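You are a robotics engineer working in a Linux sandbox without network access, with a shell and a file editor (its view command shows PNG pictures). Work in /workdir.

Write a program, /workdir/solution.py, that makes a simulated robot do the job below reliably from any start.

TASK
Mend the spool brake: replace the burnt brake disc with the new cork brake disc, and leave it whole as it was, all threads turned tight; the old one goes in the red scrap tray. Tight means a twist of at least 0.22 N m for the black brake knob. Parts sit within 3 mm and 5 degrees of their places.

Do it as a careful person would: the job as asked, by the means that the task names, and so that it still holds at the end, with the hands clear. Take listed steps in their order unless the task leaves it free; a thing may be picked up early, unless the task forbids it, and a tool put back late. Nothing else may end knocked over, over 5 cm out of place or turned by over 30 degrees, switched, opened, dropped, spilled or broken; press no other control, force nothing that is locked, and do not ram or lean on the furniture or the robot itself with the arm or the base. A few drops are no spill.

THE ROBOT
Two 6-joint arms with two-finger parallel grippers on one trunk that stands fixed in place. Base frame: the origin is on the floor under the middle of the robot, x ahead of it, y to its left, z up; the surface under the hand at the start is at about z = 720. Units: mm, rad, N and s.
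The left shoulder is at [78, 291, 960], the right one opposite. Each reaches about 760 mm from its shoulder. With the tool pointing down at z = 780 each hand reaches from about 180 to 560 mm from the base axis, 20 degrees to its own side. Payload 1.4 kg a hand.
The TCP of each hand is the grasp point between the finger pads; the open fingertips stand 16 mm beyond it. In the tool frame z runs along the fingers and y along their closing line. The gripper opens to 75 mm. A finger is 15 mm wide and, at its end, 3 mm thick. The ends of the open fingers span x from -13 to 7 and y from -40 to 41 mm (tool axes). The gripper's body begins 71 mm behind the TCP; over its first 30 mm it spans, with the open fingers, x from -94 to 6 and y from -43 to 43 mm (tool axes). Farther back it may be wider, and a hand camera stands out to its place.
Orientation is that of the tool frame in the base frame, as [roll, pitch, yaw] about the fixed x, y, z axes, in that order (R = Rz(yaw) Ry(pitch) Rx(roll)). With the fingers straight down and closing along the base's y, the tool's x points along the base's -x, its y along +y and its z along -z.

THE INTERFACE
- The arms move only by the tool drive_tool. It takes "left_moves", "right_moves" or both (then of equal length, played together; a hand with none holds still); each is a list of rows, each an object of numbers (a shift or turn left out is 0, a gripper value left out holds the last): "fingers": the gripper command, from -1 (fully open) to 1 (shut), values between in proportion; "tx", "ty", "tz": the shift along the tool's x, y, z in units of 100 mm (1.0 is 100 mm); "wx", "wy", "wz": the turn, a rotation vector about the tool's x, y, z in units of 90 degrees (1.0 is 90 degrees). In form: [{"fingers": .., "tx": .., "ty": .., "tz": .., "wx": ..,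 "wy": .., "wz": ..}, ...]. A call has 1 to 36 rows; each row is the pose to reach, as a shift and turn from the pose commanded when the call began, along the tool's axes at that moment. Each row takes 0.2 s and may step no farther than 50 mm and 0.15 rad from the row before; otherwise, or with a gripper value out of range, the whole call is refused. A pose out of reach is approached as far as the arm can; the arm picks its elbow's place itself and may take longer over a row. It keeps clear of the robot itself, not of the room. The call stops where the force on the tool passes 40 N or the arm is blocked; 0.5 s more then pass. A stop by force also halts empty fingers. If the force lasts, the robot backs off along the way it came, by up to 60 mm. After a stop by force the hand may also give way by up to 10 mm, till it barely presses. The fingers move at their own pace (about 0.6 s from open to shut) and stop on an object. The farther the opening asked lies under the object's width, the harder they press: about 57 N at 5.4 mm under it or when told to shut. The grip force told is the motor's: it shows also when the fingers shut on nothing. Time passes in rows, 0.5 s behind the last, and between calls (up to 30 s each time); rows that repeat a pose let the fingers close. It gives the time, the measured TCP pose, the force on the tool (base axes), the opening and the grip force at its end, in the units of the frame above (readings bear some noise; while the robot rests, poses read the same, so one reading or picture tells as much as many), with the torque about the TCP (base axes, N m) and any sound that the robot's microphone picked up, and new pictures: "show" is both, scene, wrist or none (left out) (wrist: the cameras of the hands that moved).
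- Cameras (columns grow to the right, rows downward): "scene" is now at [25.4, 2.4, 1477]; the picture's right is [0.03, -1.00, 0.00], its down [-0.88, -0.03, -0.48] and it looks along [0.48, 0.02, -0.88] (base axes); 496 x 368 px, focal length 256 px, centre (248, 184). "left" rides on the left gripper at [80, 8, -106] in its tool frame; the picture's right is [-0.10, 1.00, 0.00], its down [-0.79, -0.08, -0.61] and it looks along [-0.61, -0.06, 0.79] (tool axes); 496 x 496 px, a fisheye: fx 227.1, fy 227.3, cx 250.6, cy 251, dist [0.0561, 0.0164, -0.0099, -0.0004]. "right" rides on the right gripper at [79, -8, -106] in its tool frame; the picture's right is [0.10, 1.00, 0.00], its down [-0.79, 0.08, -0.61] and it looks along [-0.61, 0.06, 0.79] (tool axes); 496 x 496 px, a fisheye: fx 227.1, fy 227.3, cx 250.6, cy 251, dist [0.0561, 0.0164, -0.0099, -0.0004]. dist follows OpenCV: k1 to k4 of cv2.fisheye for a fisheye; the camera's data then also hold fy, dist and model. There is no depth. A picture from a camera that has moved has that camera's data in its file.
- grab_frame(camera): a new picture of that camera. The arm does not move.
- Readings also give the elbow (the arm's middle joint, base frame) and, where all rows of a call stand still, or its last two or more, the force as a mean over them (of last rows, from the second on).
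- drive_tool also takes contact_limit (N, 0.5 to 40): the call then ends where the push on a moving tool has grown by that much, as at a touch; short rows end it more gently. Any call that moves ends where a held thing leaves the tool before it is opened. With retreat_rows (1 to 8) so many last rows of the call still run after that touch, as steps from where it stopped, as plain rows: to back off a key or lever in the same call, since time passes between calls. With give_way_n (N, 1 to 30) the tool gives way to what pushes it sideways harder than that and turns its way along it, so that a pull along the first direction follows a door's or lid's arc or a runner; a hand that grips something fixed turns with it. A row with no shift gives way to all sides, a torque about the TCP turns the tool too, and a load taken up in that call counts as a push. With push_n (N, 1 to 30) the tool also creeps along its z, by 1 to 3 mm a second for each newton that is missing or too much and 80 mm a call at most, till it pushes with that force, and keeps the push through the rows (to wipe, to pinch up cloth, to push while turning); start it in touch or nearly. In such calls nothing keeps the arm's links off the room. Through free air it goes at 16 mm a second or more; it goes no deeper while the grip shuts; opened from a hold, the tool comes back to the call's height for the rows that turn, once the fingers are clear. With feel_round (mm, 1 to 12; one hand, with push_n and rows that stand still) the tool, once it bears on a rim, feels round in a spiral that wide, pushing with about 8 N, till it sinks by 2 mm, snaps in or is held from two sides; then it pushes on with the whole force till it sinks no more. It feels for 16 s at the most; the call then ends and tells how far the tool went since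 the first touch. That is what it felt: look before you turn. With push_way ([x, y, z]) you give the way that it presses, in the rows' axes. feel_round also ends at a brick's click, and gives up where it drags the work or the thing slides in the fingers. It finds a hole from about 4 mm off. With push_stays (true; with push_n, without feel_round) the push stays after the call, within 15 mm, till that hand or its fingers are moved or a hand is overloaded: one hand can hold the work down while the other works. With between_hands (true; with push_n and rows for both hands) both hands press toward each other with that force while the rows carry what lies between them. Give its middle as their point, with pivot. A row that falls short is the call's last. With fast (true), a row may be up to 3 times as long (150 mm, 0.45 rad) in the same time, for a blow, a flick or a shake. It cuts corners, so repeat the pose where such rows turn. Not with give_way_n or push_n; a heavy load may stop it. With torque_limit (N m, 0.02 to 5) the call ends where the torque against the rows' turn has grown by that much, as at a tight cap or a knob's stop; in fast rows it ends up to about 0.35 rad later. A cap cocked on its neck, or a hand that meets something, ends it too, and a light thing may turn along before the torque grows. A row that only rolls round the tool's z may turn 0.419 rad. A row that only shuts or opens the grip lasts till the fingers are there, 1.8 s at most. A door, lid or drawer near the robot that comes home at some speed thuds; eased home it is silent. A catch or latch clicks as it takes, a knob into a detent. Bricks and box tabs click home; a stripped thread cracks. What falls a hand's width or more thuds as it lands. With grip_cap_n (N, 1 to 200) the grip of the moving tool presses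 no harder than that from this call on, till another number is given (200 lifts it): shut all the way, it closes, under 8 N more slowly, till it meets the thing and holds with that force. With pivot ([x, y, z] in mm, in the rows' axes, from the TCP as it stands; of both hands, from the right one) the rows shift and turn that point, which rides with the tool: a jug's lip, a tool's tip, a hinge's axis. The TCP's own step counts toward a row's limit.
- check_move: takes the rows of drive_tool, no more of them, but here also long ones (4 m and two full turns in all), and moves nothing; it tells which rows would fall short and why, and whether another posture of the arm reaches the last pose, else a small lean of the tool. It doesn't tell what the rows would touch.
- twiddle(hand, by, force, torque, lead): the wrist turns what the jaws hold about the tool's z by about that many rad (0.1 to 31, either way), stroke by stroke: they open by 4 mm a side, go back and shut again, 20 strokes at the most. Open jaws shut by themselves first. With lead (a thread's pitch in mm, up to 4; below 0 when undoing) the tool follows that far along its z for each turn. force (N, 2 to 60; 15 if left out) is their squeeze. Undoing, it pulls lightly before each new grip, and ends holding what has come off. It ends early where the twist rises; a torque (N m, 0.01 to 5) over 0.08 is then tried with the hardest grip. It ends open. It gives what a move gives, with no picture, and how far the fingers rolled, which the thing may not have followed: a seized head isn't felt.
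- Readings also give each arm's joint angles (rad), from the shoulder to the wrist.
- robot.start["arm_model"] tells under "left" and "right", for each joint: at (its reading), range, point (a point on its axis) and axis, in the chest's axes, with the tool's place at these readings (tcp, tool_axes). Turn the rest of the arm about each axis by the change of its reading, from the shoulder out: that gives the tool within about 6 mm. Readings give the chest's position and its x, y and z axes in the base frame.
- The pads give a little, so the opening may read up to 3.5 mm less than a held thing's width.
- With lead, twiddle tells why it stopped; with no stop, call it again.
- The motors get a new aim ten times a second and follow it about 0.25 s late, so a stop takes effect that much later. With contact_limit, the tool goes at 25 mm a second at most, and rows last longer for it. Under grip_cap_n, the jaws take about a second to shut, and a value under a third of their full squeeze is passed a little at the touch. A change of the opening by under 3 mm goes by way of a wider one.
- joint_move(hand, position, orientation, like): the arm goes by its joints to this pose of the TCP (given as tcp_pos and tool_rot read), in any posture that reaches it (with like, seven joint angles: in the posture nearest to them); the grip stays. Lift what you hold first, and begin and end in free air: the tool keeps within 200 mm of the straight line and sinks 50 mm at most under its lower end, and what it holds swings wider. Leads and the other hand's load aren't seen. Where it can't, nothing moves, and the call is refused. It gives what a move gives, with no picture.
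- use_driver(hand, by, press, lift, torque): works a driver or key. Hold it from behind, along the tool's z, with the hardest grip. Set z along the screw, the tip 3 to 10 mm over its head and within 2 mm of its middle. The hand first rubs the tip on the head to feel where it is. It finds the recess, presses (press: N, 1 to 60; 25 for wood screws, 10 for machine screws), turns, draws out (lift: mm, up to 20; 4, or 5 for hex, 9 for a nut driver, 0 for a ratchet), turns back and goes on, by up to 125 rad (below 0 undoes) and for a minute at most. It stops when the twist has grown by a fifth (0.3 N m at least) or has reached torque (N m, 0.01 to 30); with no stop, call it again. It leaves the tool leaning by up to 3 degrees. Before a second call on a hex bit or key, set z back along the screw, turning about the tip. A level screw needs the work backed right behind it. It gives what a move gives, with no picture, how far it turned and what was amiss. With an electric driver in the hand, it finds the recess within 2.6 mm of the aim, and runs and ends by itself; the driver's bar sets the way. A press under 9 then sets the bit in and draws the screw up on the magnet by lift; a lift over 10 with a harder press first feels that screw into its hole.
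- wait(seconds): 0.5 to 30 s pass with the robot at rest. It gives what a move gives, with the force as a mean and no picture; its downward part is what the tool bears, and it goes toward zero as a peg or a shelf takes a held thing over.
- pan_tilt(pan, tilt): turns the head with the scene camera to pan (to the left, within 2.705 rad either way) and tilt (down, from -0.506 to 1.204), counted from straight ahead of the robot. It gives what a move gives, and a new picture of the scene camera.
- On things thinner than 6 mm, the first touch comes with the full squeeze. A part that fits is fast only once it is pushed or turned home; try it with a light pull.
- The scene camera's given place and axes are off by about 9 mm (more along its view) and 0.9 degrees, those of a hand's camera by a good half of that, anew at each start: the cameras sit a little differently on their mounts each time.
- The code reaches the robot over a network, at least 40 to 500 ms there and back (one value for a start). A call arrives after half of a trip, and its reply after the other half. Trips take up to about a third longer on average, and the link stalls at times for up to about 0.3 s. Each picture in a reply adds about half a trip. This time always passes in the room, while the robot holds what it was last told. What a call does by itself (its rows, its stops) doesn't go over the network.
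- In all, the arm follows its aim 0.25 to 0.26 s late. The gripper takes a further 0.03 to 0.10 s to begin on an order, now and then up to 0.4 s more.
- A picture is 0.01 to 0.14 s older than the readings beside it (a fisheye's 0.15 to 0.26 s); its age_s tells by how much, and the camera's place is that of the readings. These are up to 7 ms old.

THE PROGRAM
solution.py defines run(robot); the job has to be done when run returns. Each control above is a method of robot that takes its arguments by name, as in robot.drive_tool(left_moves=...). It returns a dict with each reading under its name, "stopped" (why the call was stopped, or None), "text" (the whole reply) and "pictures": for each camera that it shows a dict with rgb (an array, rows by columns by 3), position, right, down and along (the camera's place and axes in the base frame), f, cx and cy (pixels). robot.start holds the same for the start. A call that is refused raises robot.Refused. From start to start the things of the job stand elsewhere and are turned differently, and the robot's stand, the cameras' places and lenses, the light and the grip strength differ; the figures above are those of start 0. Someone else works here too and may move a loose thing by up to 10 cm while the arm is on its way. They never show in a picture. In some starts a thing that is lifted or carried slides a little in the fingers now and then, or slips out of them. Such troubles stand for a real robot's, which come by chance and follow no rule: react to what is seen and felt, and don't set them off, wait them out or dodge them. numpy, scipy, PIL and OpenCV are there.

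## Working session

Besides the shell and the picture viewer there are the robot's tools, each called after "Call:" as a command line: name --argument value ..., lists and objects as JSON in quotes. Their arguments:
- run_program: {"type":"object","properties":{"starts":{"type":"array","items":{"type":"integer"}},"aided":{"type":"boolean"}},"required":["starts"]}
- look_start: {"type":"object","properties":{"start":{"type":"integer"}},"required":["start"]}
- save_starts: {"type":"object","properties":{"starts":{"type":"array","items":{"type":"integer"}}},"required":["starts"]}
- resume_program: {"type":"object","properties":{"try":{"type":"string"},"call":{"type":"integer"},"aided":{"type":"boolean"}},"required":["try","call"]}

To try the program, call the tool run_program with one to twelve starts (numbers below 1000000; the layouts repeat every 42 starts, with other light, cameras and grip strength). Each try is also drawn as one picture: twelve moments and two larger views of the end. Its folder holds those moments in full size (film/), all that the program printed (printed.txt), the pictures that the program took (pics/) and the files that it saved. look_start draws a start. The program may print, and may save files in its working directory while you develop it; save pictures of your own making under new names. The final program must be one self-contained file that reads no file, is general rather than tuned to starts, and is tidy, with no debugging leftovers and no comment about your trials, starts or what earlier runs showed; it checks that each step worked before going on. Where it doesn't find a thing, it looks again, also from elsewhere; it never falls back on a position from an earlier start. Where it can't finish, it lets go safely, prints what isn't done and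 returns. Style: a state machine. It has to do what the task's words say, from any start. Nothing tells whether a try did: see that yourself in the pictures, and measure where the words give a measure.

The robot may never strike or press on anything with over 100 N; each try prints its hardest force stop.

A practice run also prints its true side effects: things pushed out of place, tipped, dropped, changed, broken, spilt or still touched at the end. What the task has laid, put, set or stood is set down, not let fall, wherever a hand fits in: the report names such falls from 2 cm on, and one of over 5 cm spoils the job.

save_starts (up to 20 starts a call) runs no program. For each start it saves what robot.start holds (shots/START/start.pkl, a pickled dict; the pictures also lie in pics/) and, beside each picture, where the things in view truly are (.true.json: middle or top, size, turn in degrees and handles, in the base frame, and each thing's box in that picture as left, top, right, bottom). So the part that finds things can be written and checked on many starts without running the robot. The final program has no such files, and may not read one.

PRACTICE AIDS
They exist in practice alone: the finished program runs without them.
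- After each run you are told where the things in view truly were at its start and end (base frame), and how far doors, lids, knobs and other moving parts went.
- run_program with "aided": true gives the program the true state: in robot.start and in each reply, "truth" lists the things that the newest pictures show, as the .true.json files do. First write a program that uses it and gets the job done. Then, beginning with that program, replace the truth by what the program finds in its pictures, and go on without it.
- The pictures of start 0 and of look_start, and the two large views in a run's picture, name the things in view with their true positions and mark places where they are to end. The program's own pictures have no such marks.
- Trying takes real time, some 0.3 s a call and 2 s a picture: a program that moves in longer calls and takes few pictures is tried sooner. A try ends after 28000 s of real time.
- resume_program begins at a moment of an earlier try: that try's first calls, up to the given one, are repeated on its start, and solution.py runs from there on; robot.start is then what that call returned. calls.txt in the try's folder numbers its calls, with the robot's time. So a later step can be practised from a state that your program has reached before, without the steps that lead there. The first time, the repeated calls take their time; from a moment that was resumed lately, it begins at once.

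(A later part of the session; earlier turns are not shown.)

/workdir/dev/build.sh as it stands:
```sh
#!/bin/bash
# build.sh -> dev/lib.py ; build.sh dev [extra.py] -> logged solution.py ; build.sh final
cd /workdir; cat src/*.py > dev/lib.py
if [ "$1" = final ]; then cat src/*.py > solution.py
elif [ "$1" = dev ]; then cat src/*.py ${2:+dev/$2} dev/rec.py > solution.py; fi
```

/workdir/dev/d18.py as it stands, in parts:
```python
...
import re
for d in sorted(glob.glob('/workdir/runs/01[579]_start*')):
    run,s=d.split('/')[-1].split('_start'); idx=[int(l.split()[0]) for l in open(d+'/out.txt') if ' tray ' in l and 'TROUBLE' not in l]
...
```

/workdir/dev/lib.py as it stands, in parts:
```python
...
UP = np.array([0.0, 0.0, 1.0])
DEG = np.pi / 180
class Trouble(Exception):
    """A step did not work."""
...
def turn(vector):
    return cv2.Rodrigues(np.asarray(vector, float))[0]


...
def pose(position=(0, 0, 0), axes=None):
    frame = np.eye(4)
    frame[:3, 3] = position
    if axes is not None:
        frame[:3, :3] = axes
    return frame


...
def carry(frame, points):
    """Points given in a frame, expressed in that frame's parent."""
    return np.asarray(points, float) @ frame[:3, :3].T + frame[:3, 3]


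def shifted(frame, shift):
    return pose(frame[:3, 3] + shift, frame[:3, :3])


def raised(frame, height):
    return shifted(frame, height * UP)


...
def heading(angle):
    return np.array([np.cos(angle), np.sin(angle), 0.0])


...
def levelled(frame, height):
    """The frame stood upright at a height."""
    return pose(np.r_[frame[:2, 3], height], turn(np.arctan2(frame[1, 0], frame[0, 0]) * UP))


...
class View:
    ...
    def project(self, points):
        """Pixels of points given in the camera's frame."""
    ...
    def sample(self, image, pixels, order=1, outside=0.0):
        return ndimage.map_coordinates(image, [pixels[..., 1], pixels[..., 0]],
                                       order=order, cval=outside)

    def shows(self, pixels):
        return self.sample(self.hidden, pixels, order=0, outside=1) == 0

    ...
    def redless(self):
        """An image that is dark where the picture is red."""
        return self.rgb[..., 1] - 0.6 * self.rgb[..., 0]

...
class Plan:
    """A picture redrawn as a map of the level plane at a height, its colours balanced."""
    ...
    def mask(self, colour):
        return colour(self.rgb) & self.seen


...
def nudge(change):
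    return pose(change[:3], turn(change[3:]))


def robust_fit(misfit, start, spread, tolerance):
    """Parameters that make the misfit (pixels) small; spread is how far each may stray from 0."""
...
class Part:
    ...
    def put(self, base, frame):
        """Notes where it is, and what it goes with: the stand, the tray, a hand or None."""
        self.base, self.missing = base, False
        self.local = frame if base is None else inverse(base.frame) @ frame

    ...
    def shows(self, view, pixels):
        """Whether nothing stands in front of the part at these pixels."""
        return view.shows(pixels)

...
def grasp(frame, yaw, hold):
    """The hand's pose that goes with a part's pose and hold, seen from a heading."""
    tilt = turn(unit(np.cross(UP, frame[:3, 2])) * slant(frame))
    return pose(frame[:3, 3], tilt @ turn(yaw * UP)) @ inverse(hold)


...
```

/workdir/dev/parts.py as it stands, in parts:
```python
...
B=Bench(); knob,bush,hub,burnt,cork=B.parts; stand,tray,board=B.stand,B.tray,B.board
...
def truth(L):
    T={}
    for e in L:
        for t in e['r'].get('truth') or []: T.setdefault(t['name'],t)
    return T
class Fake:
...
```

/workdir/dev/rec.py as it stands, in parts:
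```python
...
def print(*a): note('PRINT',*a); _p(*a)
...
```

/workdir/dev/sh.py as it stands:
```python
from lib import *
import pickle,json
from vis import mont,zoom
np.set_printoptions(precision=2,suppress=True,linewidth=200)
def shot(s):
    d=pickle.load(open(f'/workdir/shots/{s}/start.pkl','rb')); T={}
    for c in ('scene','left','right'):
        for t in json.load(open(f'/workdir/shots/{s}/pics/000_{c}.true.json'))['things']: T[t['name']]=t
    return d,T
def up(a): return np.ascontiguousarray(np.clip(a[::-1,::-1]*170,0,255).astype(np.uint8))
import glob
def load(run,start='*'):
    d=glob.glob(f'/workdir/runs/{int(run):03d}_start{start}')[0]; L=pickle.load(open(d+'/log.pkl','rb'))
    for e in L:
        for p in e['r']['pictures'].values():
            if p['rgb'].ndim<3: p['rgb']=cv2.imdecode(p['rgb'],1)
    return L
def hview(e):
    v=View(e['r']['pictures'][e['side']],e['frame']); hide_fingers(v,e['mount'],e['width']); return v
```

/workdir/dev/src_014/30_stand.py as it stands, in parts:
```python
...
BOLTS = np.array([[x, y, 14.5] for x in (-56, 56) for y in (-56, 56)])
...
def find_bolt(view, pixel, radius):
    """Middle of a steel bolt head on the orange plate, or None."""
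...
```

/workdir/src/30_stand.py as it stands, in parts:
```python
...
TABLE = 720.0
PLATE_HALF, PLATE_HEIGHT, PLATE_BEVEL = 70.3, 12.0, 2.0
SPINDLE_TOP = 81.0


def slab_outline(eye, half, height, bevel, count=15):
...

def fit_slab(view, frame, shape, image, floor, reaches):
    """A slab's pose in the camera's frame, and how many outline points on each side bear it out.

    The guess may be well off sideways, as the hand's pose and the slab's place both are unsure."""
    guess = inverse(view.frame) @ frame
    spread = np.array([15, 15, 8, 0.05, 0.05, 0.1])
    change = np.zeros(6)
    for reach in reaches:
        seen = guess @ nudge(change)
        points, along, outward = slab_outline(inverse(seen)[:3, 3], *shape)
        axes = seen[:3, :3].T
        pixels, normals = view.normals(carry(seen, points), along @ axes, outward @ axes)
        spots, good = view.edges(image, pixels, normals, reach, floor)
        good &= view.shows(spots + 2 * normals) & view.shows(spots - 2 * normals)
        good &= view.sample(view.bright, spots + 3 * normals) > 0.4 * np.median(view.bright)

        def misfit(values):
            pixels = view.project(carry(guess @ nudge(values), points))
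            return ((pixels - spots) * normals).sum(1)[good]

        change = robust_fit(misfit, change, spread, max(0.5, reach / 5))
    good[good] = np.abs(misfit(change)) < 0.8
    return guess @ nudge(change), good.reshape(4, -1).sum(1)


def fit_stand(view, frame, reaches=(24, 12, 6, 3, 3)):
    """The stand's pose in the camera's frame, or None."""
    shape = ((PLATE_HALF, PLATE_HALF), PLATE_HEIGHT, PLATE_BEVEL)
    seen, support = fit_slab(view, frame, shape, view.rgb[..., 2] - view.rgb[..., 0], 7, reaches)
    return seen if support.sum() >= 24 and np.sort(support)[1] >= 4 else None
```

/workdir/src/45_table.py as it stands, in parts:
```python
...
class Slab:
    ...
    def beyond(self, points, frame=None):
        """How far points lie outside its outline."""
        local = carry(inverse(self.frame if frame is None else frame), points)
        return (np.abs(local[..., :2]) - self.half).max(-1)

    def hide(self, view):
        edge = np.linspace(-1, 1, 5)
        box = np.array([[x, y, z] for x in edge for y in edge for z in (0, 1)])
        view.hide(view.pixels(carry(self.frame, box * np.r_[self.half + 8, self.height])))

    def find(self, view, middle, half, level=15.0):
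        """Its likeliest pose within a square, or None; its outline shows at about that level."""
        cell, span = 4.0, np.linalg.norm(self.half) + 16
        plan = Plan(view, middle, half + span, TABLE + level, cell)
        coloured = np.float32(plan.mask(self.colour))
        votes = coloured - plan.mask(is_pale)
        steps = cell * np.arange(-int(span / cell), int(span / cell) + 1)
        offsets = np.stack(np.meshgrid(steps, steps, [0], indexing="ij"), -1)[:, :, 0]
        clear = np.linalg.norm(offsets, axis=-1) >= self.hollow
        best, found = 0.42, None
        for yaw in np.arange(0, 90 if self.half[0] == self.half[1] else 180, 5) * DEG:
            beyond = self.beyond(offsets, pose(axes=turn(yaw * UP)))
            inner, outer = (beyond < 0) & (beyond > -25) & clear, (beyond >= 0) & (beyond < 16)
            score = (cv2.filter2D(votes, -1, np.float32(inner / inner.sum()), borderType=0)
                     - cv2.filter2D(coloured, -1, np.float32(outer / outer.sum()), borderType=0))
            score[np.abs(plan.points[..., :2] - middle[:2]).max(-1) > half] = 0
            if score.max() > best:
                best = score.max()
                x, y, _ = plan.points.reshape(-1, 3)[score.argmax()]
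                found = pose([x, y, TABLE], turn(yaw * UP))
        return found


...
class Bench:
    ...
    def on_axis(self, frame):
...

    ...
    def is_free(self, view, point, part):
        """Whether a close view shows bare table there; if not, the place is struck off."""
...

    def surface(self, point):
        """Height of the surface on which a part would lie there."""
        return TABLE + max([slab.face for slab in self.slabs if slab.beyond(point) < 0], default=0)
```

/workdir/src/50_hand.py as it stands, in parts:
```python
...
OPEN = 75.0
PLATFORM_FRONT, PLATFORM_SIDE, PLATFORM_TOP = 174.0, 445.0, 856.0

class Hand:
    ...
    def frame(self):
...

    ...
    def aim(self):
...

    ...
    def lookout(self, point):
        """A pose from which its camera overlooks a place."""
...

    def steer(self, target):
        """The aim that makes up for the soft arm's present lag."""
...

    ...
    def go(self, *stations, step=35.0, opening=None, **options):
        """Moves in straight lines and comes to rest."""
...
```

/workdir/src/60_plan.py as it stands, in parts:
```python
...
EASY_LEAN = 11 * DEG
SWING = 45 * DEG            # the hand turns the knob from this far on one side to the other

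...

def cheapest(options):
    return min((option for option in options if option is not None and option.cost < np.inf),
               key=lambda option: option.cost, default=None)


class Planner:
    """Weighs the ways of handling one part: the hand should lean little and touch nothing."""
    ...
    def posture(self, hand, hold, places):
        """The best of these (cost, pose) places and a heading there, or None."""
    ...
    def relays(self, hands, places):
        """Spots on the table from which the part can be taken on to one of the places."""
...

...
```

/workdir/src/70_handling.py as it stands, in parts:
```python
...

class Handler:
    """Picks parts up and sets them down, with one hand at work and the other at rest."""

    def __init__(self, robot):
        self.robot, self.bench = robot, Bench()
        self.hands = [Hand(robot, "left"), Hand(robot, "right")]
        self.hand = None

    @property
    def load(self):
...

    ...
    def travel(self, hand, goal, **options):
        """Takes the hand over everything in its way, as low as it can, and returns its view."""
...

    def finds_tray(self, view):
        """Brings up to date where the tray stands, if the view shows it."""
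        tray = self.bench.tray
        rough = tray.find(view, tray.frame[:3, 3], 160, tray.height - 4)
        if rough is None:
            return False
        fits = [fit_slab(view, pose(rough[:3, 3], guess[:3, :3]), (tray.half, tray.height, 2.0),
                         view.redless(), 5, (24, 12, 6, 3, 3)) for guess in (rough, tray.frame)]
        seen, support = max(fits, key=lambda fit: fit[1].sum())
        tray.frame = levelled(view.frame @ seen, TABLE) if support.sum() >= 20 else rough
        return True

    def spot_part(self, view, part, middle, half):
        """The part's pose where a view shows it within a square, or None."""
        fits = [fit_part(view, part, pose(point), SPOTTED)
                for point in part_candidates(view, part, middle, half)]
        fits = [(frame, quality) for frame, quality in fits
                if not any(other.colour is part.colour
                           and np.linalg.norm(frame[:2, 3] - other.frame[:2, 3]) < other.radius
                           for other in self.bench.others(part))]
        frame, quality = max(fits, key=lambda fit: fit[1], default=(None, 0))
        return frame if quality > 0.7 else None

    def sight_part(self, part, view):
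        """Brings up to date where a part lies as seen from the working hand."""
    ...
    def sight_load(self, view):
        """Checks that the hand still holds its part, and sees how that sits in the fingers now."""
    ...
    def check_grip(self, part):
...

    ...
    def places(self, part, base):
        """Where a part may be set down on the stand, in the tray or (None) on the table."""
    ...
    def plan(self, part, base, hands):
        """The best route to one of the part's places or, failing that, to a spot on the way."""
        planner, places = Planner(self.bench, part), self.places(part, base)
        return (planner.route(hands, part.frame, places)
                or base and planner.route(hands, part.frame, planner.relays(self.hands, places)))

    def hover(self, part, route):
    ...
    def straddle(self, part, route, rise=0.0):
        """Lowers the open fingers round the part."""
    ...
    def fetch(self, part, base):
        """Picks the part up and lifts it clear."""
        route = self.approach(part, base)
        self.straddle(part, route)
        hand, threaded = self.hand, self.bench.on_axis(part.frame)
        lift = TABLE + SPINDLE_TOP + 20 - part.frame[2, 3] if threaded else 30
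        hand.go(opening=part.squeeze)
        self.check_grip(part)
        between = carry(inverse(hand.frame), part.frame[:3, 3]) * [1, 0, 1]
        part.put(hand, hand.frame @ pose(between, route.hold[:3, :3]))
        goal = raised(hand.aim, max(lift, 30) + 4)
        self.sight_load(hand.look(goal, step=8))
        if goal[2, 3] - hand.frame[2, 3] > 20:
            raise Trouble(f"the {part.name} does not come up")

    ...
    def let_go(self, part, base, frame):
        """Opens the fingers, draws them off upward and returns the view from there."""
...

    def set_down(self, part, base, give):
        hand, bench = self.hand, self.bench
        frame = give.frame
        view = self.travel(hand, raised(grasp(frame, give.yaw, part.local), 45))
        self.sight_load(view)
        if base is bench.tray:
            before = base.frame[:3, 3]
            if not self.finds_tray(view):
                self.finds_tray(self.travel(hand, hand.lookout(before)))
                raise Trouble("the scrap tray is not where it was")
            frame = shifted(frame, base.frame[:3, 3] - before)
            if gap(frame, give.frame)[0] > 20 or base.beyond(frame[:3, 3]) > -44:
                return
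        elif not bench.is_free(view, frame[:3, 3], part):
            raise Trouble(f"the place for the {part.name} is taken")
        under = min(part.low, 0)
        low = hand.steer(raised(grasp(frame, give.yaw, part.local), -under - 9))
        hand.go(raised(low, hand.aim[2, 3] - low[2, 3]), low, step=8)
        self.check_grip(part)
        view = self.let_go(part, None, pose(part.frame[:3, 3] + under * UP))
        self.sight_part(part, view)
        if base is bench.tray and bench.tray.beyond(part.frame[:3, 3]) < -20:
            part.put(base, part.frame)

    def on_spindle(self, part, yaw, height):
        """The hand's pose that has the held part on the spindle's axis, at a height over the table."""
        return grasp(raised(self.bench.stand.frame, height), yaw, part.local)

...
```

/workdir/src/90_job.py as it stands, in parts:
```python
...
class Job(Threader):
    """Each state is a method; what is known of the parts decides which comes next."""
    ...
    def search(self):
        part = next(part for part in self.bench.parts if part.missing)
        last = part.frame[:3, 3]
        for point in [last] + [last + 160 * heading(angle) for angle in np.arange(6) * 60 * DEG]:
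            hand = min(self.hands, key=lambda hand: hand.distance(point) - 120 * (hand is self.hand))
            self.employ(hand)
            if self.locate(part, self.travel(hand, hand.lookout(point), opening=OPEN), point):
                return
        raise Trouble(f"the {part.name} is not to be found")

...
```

```bash
cd /workdir; cat dev/c5.py dev/b8.py dev/parts.py; cat runs/019_start94/out.txt | grep -n -B8 -A6 "robot's body" | cut -c1-200
```

```text
from parts import *
import time,sys
OFF=float(sys.argv[1]) if len(sys.argv)>1 else 12
def d(r):
    if r is None: return 'NONE'
    lean=np.arcsin(inverse(r.hold)[0,2])/DEG
    bl=r.hand.is_blind(grasp(r.take.frame,r.take.yaw,r.hold),r.take.frame[:3,3]-[28,0,0])
    return '%s%d c%.0f%s'%(r.hand.side[0],round(lean),r.cost,' BLIND' if bl else '')
def setup(s):
    st,T=shot(s); J=Job(Fake(st)); B=J.bench; v=View(st['pictures']['scene'])
    P=lambda n:pose(np.r_[T[n]['centre'][:2],720] if 'centre' in T[n] else None,turn(T[n]['yaw']*DEG*UP))
    B.stand.frame=P('orange spindle stand'); B.tray.frame=P('red scrap tray'); B.board.frame=P('peg board')
    if T['peg board']['size'][0]>T['peg board']['size'][1]: B.board.frame=B.board.frame@pose(axes=turn(90*DEG*UP))
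    B.plan=Plan(v,MIDDLE,560,TABLE,4.0); edge=min(carry(sl.frame,[[a*sl.half[0],b*sl.half[1],0] for a in (-1,1) for b in (-1,1)])[:,0].min() for sl in B.slabs)-48; B.bare=B.plan.points[...,0]>max(edge,205); B.clutter=~np.ones_like(B.bare)
    for n,t in T.items():
        if 'centre' in t and 'size' in t and t['centre'][2]<800 and not any(k in n for k in ('spindle','brake d','hub','bush','knob','scrap','peg b')):
            l=carry(inverse(P(n)),B.plan.points); m=(np.abs(l[...,:2])<np.array(t['size'][:2])/2).all(-1); B.bare&=~m
            if t['size'][2]>8: B.clutter|=m
    for p in B.parts[:4]: p.put(B.stand,B.seat(p))
    B.cork.put(None,pose(np.array(T['new cork brake disc']['centre'])-3*UP))
    return J,T
def one(s):
    J,T=setup(s); B=J.bench; o=[]
    for k,(p,base) in enumerate(((B.knob,None),(B.bush,None),(B.hub,None),(B.burnt,B.tray),(B.cork,B.stand),(B.hub,B.stand),(B.bush,B.stand),(B.knob,B.stand))):
        for h in J.hands: h.offset=-(OFF+6*(k>3))*heading(h.bearing(B.stand.frame))
        for leg in range(2):
            r=J.plan(p,base,J.hands); o.append(p.name[:2]+' '+d(r))
            if r is None: break
            done=base is None or base.beyond(r.give.frame[:3,3])<0
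            p.put(base if done else None,r.give.frame)
            if done: break
    return '%2d (%d,%d) '%(s,*B.stand.frame[:2,3])+'|'.join(o)
if __name__=='__main__':
    from multiprocessing import Pool
    t=time.time()
    for l in Pool(2).map(one,range(42)): print(l)
    print(time.time()-t)
from parts import *
import sys
np.set_printoptions(precision=1,suppress=True,linewidth=200,sign=' ',floatmode='fixed')
NAMES={'knob':'black brake knob','bush':'red spring bush','hub':'grey spool hub','burnt disc':'burnt brake disc','cork disc':'new cork brake disc'}
HT={'knob':24,'bush':12,'hub':36,'burnt disc':6,'cork disc':6}
def local_truth(L,part,idx):
    D=[]
    for i in idx:
        e=L[i]
        if 'side' not in e: continue
        t,tilt=true_rel(e,NAMES[part.name]); v,_=cview(e)
        if t is None or v is None or np.linalg.norm(t[:2])>30: continue
        D.append((i,v.frame@inverse(e['mount']),t+e['stand'][:3,3],tilt)); G=inverse(e['frame']@inverse(e['mount']))@e['parts'][part.name]
    def res(c):
        F=placed(G,np.r_[c,0]); return np.concatenate([np.r_[(carry(H@F,[0,0,HT[part.name]/2])-t)/1.0,(slant(H@F)/DEG-tilt)/0.5] for i,H,t,tilt in D])
    sol=min((least_squares(res,[0,0,0,0,a],loss='soft_l1') for a in (-.1,0,.1)),key=lambda s:s.cost)
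    return placed(G,np.r_[sol.x,0]),np.std(sol.fun)
def lean(F): return np.arcsin(inverse(F)[0,2])/DEG
def check(run,s,part,idx,show=()):
    L=load(run,s); F,sd=local_truth(L,part,idx); print(run,s,part.name,'true local',F[:3,3],'lean %.1f'%lean(F),'side %.1f'%(F[1,2]/DEG),'sd %.2f'%sd)
    ims=[];out=[]
    for i in idx:
        e=L[i]
        if 'side' not in e: continue
        v=hview(e); H=e['frame']@inverse(e['mount'])
        R,q=fit_part(v,part,placed(H@F,np.array([1.5,0.5,-1.5,0.04,0.03,0])),HELD); R0=inverse(H)@R
        out.append('%d q%.2f %s %s'%(i,q,(inverse(F)@R0)[:3,3],turn_vector((inverse(F)@R0)[:3,:3])[:2]/DEG))
        if i in show: ims.append(draw(v,part,R,sc=2,half=80,gain=1.3))
    print(' | '.join(out)); return ims
if __name__=='__main__':
    ims=check(14,51,knob,range(207,229),(207,208,216))
    ims+=check(14,51,cork,range(105,118),(105,106,116))
    ims+=check(14,51,cork,range(132,152),(137,))
    ims+=check(14,42,cork,range(112,121),(112,113,115))
    mont(ims,5)
from sh import *
B=Bench(); knob,bush,hub,burnt,cork=B.parts; stand,tray,board=B.stand,B.tray,B.board
def draw(v,part,F,sc=3,half=60,gain=1.6):
    if part.wave:
        g=inverse(v.frame)@F
        c,_=max((fit_outline(v,part,g,s,[1e-3]*3+[1e-5]*2,(4,3,3)) for s in (0,.26,-.26)),key=lambda x:x[1]); F=placed(F,c)
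    seen=inverse(v.frame)@F; p,_,cr=part.outline(inverse(seen)[:3,3]); px=v.pixels(carry(F,p)); sh=v.shows(px)
    return zoom(v.rgb,px.mean(0),half,sc,[(px[sh&~cr],(0,255,0)),(px[sh&cr],(0,160,255)),(px[~sh],(255,0,255))],gain=gain)
def truth(L):
    T={}
    for e in L:
        for t in e['r'].get('truth') or []: T.setdefault(t['name'],t)
    return T
class Fake:
    def __init__(s,start): s.start=start
def cview(e,held=True):
    """view corrected by the stand, with the held part hidden in a copy"""
    v=hview(e); T=v.frame@inverse(e['mount'])
    for P in B.parts:
        p=e['parts'].get(P.name)
        if p is not None and e['width']<70 and np.linalg.norm(p[:3,3]-T[:3,3])<40: P.put(None,p); P.hide(v)
    seen=fit_stand(v,e['stand'])
    if seen is None: return None,None
    w=hview(e); D=e['stand']@inverse(seen)@inverse(w.frame); w.frame=e['stand']@inverse(seen); return w,D
def true_rel(e,name):
    T={t['name']:t for t in e['r'].get('truth') or []}
    if name not in T or 'orange spindle stand' not in T: return None,None
    return np.array(T[name]['centre'])-np.r_[T['orange spindle stand']['centre'][:2],720],T[name].get('tilt')
28- 90  332    part hub q1.00 [  75.6 -145.7   -2.6] slant 2.2 TRUE [70, -139, 0] t0 y-122
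29- 90  332 STATE scrap_burnt_disc
30- 91  336  route burnt disc right lean 7.0 cost 5 veer 0 to [ 289.8 -299.3] off [  2.7 -11.3   2.3] [-1.4  2.1  2.3] mount True
31- 92  340   home miss [-1.4 -1.7 -1. ] F [-0.2 -0.7  0.5] lag [-0.1 -3.3 -5. ]
32- 93  342   home miss [-0.2 -0.9  0.9] F [0.2 0.  0.3] lag [ 0.1 -4.3 -3.8]
33- 95  347    load burnt disc q0.99 w 54.0 [ 0.6  0.2 15.3] 6.4 at [-1.4 -1.7 97.6] TRUE [-3, -3, 98] t1 y-97
34- 96  351    load burnt disc q0.98 w 54.0 [ 0.1  0.1 16.1] 5.4 at [ -74.4 -189.4   50.9] TRUE [-80, -179, 54] t1 y-128
35- 96  351   tray True [ 260.1 -308.9]
36: 97  354    text: right hand out of reach, approached as far as the arm can: row 9 (row 9: the arm would meet the robot's body; short by 10.0 mm and 0.0 rad)
37- 97  354 TROUBLE the arm fell short
38- 99  357 STATE scrap_burnt_disc
39-100  361    load burnt disc q0.94 w 53.8 [ 0.   0.  16.2] 5.6 at [-104.8 -198.7   47.2] TRUE [-110, -182, 50] t3 y174
40-100  361   tray True [ 260.7 -314.2]
41-104  369   let go burnt disc TRUE [-104, -183, 4] t0 y173
42-104  369    part burnt disc q0.99 [ -99.2 -200.2    3.3] slant 1.9 TRUE [-104, -183, 4] t0 y173
```

```bash
cd /workdir; python3 - <<'EOF'
import re
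def sub(path,a,b):
    s=open(path).read(); assert s.count(a)==1,(path,a,s.count(a)); open(path,'w').write(s.replace(a,b))
p='src/30_stand.py'
sub(p,'SPINDLE_TOP = 81.0\n','SPINDLE_TOP = 81.0\nBOLTS = np.array([[x, y, 15.0] for x in (-55.7, 55.7) for y in (-55.7, 55.7)])\n')
sub(p,'def fit_slab(view, frame, shape, image, floor, reaches):','''def find_bolt(view, point):
    """The pixel of a steel bolt head on the orange plate near a point (camera frame), or None."""
    pixel, radius = view.project(point), 8 * view.focal[0] / np.linalg.norm(point)
    span = int(radius + 5)
    offsets = np.stack(np.meshgrid(*[np.arange(-span, span + 1.0)] * 2), -1).reshape(-1, 2)
    distance = np.linalg.norm(offsets, axis=1)
    inner, rim = distance < radius + 1, (distance > radius + 1) & (distance < radius + 2.5)
    for _ in range(3):
        spots = pixel + offsets
        red, blue = (view.sample(view.rgb[..., k], spots) for k in (0, 2))
        colour = (red - blue) / (red + 1)
        plate = np.median(colour[rim])
        weight = np.clip((1 - colour[inner] / max(plate, 0.1)) * 2 - 0.4, 0, 1)
        if plate < 0.4 or weight.sum() < 0.25 * radius ** 2:
            return None
        pixel = weight @ spots[inner] / weight.sum()
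    clear = view.shows(spots[rim]).all() and np.percentile(red[rim], 8) > 0.55 * np.median(red[rim])
    return pixel if clear else None


def fit_slab(view, frame, shape, image, floor, reaches=(24, 12, 6, 3, 3), bolts=()):''')
sub(p,'''    The guess may be well off sideways, as the hand's pose and the slab's place both are unsure."""''','''    Bolt heads on it count mostly across the picture, as their flanks blur them the other way."""''')
sub(p,'''
        def misfit(values):
            pixels = view.project(carry(guess @ nudge(values), points))
            return ((pixels - spots) * normals).sum(1)[good]

        change = robust_fit(misfit, change, spread, max(0.5, reach / 5))
    good[good] = np.abs(misfit(change)) < 0.8
''','''        heads = [(bolt, find_bolt(view, carry(seen, bolt))) for bolt in bolts if reach < 6]

        def misfit(values):
            moved = guess @ nudge(values)
            outline = ((view.project(carry(moved, points)) - spots) * normals).sum(1)[good]
            return np.concatenate([outline] + [(view.project(carry(moved, bolt)) - pixel) * [1.4, 0.4]
                                               for bolt, pixel in heads if pixel is not None])

        change = robust_fit(misfit, change, spread, max(0.5, reach / 5))
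    good[good] = np.abs(misfit(change)[:good.sum()]) < 0.8
''')
sub(p,'''    seen, support = fit_slab(view, frame, shape, view.rgb[..., 2] - view.rgb[..., 0], 7, reaches)''','''    image = view.rgb[..., 2] - view.rgb[..., 0]
    seen, support = fit_slab(view, frame, shape, image, 7, reaches, BOLTS)''')
p='src/45_table.py'
sub(p,'''    def find(self, view, middle''','''    def fills(self, view, frame):
        """Whether what a view shows within its outline at this pose has its colour."""
        plan = Plan(view, frame[:3, 3], np.linalg.norm(self.half), TABLE + self.height, 4.0)
        inside = (self.beyond(plan.points, frame) < -4) & plan.seen
        return np.sum(plan.mask(self.colour) & inside) > 0.85 * inside.sum()

    def find(self, view, middle''')
s=open(p).read(); i=s.index('\n    def surface(self, point)'); open(p,'w').write(s[:i])
p='src/70_handling.py'
s=open(p).read(); i=s.index('    def finds_tray'); j=s.index('    def spot_part')
s=s[:i]+'''    def finds_tray(self, view):
        """Brings up to date where the tray stands, if the view shows its outline."""
        tray = self.bench.tray
        guesses, rough = [tray.frame], tray.find(view, tray.frame[:3, 3], 130, tray.height - 4)
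        if rough is not None:
            guesses += [pose(rough[:3, 3], tray.frame[:3, :3]), rough]
        for guess in guesses:
            seen, support = fit_slab(view, guess, (tray.half, tray.height, 2.0), view.redless(), 5)
            found = view.frame @ seen
            if support.sum() >= 24 and tray.fills(view, found):
                tray.frame = levelled(found, TABLE)
                return True
        return False

    def sight_tray(self, view):
        """Finds the tray, from other places too if the view does not show it."""
        for point in around(self.bench.tray.frame[:3, 3]):
            if self.finds_tray(view):
                return
            view = self.travel(self.hand, self.hand.lookout(point))
            self.sight_load(view)
        raise Trouble("the scrap tray is not to be found")

'''+s[j:]
i=s.index('    def set_down'); j=s.index('    def on_spindle')
s=s[:i]+'''    def carry_over(self, part, give):
        """Brings the held part over a place and returns the view from there."""
        view = self.travel(self.hand, raised(grasp(give.frame, give.yaw, part.local), 45))
        self.sight_load(view)
        return view

    def set_down(self, part, base, give):
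        """Sets the held part down in the tray or (None) on the table, and looks where it lies."""
        hand, bench = self.hand, self.bench
        view = self.carry_over(part, give)
        if base is bench.tray:
            self.sight_tray(view)
            give = Planner(bench, part).posture(hand, part.local, self.places(part, base))
            if give is None:
                raise Trouble("the hand does not reach into the scrap tray")
            self.carry_over(part, give)
        elif not bench.is_free(view, give.frame[:3, 3], part):
            raise Trouble(f"the place for the {part.name} is taken")
        under = min(part.low, 0)
        low = hand.steer(raised(grasp(give.frame, give.yaw, part.local), -under - 9))
        hand.go(raised(low, hand.aim[2, 3] - low[2, 3]), low, step=8)
        self.check_grip(part)
        view = self.let_go(part, None, pose(part.frame[:3, 3] + under * UP))
        self.sight_part(part, view)
        if base is bench.tray:
            part.hide(view)
            self.finds_tray(view)
            if base.beyond(part.frame[:3, 3]) < -20:
                part.put(base, part.frame)

'''+s[j:]
open(p,'w').write(s)
sub(p,'''        return (planner.route(hands, part.frame, places)
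                or base and planner.route(hands, part.frame, planner.relays(self.hands, places)))
''','''        route = planner.route(hands, part.frame, places)
        if route is None and base is not None:
            route = planner.route(hands, part.frame, planner.relays(self.hands, places))
        return route
''')
sub(p,'''        self.straddle(part, route)
        hand, threaded = self.hand, self.bench.on_axis(part.frame)
''','''        hand, threaded = self.hand, self.bench.on_axis(part.frame)
        propped = threaded or self.bench.board.beyond(part.frame[:3, 3]) < 0
        self.straddle(part, route, 0.0 if propped else max(-part.low, 0))
''')
sub(p,'''class Handler:''','''def around(point):
    """A point, and a ring of points about it."""
    return [point] + [point + 160 * heading(angle) for angle in np.arange(6) * 60 * DEG]


class Handler:''')
p='src/90_job.py'
sub(p,'''        last = part.frame[:3, 3]
        for point in [last] + [last + 160 * heading(angle) for angle in np.arange(6) * 60 * DEG]:
''','''        for point in around(part.frame[:3, 3]):
''')
p='src/60_plan.py'
sub(p,'''def cheapest(options):
    return min((option for option in options if option is not None and option.cost < np.inf),''','''def cheapest(options):
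    return min((option for option in options if option is not None and option.cost < MOST_COST),''')
sub(p,'''SWING = 45''','''MOST_COST = 115             # a dearer way would have the hand strike something
SWING = 45''')
sub('src/50_hand.py','PLATFORM_FRONT, PLATFORM_SIDE, PLATFORM_TOP = 174.0','PLATFORM_FRONT, PLATFORM_SIDE, PLATFORM_TOP = 174.0')
EOF
dev/build.sh; cd dev; cat > f2.py <<'EOF'
from d6 import *
from b8 import hview
for d in sorted(glob.glob('/workdir/runs/01[579]_start*')):
    run,s=d.split('/')[-1].split('_start'); idx=[int(l.split()[0]) for l in open(d+'/out.txt') if ' tray ' in l and 'TROUBLE' not in l]
    if not idx: continue
    L=load(run,s); T=truth(L); t=T['red scrap tray']; J=Job(Fake(L[0]['r'])); B=J.bench; tray=B.tray
    for i in idx[:1]:
        e=L[i]; v=hview(e); B.burnt.put(None,e['parts']['burnt disc']); B.burnt.hide(v); off=e['stand'][:3,3]-np.r_[T['orange spindle stand']['centre'][:2],720]
        F=pose(np.r_[t['centre'][:2],720]+off,turn((t['yaw']+(90 if t['size'][0]>t['size'][1] else 0)+3)*DEG*UP)); o=''
        for sh in ([6,-6,0],[40,0,0],[0,40,0],[-60,70,0],[0,-90,0]):
            tray.frame=shifted(F,sh); ok=J.finds_tray(v); o+=' %s'%((tray.frame[:2,3]-F[:2,3]).round().astype(int) if ok else 'no')
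        print(s,i,o)
EOF
python3 f2.py
```

```text
42 121  [-14   1] [ 7  1] [-14   1] [-14   1] [-14   1]
50 118  [ 12 -11] [ 12 -11] [ 12 -11] [ 12 -11] [ 12 -11]
64 125  [  5 -12] [  5 -12] [  5 -12] [  5 -12] [  5 -12]
75 205  [-5 -2] [-5 -2] [-7  3] [-5 -2] [-5 -2]
84 93  [-4  1] [ 16   0] [-4  1] [-4  1] [-4  1]
85 94  [ 0  0] [ 0  0] [ 0  0] [ 0  0] [ 0  0]
86 99  [ 1 -1] [ 1 -1] [ 1 -1] [ 1 -1] [ 1 -1]
87 96  [ 1 -9] [ 1 -9] [ 1 -9] [ 1 -9] [ 1 -9]
88 94  [ 5 -9] [ 5 -9] [ 5 -9] [ 5 -9] [ 5 -9]
89 93  [  7 -15] [  7 -15] [  7 -15] [  7 -15] [  7 -15]
90 92  [ 5 -6] [ 5 -6] [ 5 -6] [ 5 -6] [ 5 -6]
91 92  [-3  5] [-5  5] [-3  5] [-3  5] [-3  5]
100 97  [-2  4] [-2  4] [-2  4] [-2  4] [-2  4]
101 99  [ 0  2] [ 0  2] [ 0  2] [ 0  2] [ 0  2]
85 98  [ 2 -5] [ 2 -5] [ 2 -5] [ 2 -5] [ 2 -5]
87 97  [ 1 -9] [ 1 -9] [ 1 -9] [ 1 -9] [ 1 -9]
92 99  [ 7 -9] [ 7 -9] [ 7 -9] [ 7 -9] [ 7 -9]
93 98  [ 14 -22] [ 14 -22] [ 14 -22] [ 14 -22] [ 14 -22]
94 96  [  3 -11] [  3 -11] [  3 -11] [  3 -11] [  3 -11]
95 100  [-1  2] [-1  2] [-1  2] [-1  2] [-1  2]
96 93  [-2  1] [-2  1] [ 4  5] [-2  1] [-2  1]
97 100  [-2 -4] [22 -3] [-2 -4] [-2 -4] [-2 -4]
98 95  [-3 -8] [-3 -8] [-3 -8] [-3 -8] [-3 -8]
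99 95  [-5  0] [-5  0] [-5  0] [-5  0] [-5  0]
```

```bash
cd /workdir; python3 - <<'EOF'
def sub(path,a,b):
    s=open(path).read(); assert s.count(a)==1,(path,a,s.count(a)); open(path,'w').write(s.replace(a,b))
sub('src/70_handling.py','''        for guess in guesses:
            seen, support = fit_slab(view, guess, (tray.half, tray.height, 2.0), view.redless(), 5)
            found = view.frame @ seen
            if support.sum() >= 24 and tray.fills(view, found):
                tray.frame = levelled(found, TABLE)
                return True
        return False
''','''        fits = [fit_slab(view, guess, (tray.half, tray.height, 2.0), view.redless(), 5)
                for guess in guesses]
        for seen, support in sorted(fits, key=lambda fit: -fit[1].sum()):
            if support.sum() >= 24 and tray.fills(view, view.frame @ seen):
                tray.frame = levelled(view.frame @ seen, TABLE)
                return True
        return False
''')
EOF
dev/build.sh; cd dev; python3 f2.py | awk '{print}' | cut -c1-80; cd ..; dev/build.sh dev
```

```text
42 121  [-14   1] [-14   1] [-14   1] [-14   1] [-14   1]
50 118  [ 12 -11] [ 12 -11] [ 12 -11] [ 12 -11] [ 12 -11]
64 125  [  5 -12] [  5 -12] [  5 -12] [  5 -12] [  5 -12]
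75 205  [-5 -2] [-5 -2] [-5 -2] [-5 -2] [-5 -2]
84 93  [-4  1] [-4  1] [-4  1] [-4  1] [-4  1]
85 94  [ 0  0] [ 0  0] [ 0  0] [ 0  0] [ 0  0]
86 99  [ 1 -1] [ 1 -1] [ 1 -1] [ 1 -1] [ 1 -1]
87 96  [ 1 -9] [ 1 -9] [ 1 -9] [ 1 -9] [ 1 -9]
88 94  [ 5 -9] [ 5 -9] [ 5 -9] [ 5 -9] [ 5 -9]
89 93  [  7 -15] [  7 -15] [  7 -15] [  7 -15] [  7 -15]
90 92  [ 5 -6] [ 5 -6] [ 5 -6] [ 5 -6] [ 5 -6]
91 92  [-3  5] [-3  5] [-3  5] [-3  5] [-3  5]
100 97  [-2  4] [-2  4] [-2  4] [-2  4] [-2  4]
101 99  [ 0  2] [ 0  2] [ 0  2] [ 0  2] [ 0  2]
85 98  [ 2 -5] [ 2 -5] [ 2 -5] [ 2 -5] [ 2 -5]
87 97  [ 1 -9] [ 1 -9] [ 1 -9] [ 1 -9] [ 1 -9]
92 99  [ 7 -9] [ 7 -9] [ 7 -9] [ 7 -9] [ 7 -9]
93 98  [ 14 -22] [ 14 -22] [ 14 -22] [ 14 -22] [ 14 -22]
94 96  [  3 -11] [  3 -11] [  3 -11] [  3 -11] [  3 -11]
95 100  [-1  2] [-1  2] [-1  2] [-1  2] [-1  2]
96 93  [-2  1] [-2  1] [-2  1] [-2  1] [-2  1]
97 100  [-2 -4] [-2 -4] [-2 -4] [-2 -4] [-2 -4]
98 95  [-3 -8] [-3 -8] [-3 -8] [-3 -8] [-3 -8]
99 95  [-5  0] [-5  0] [-5  0] [-5  0] [-5  0]
```

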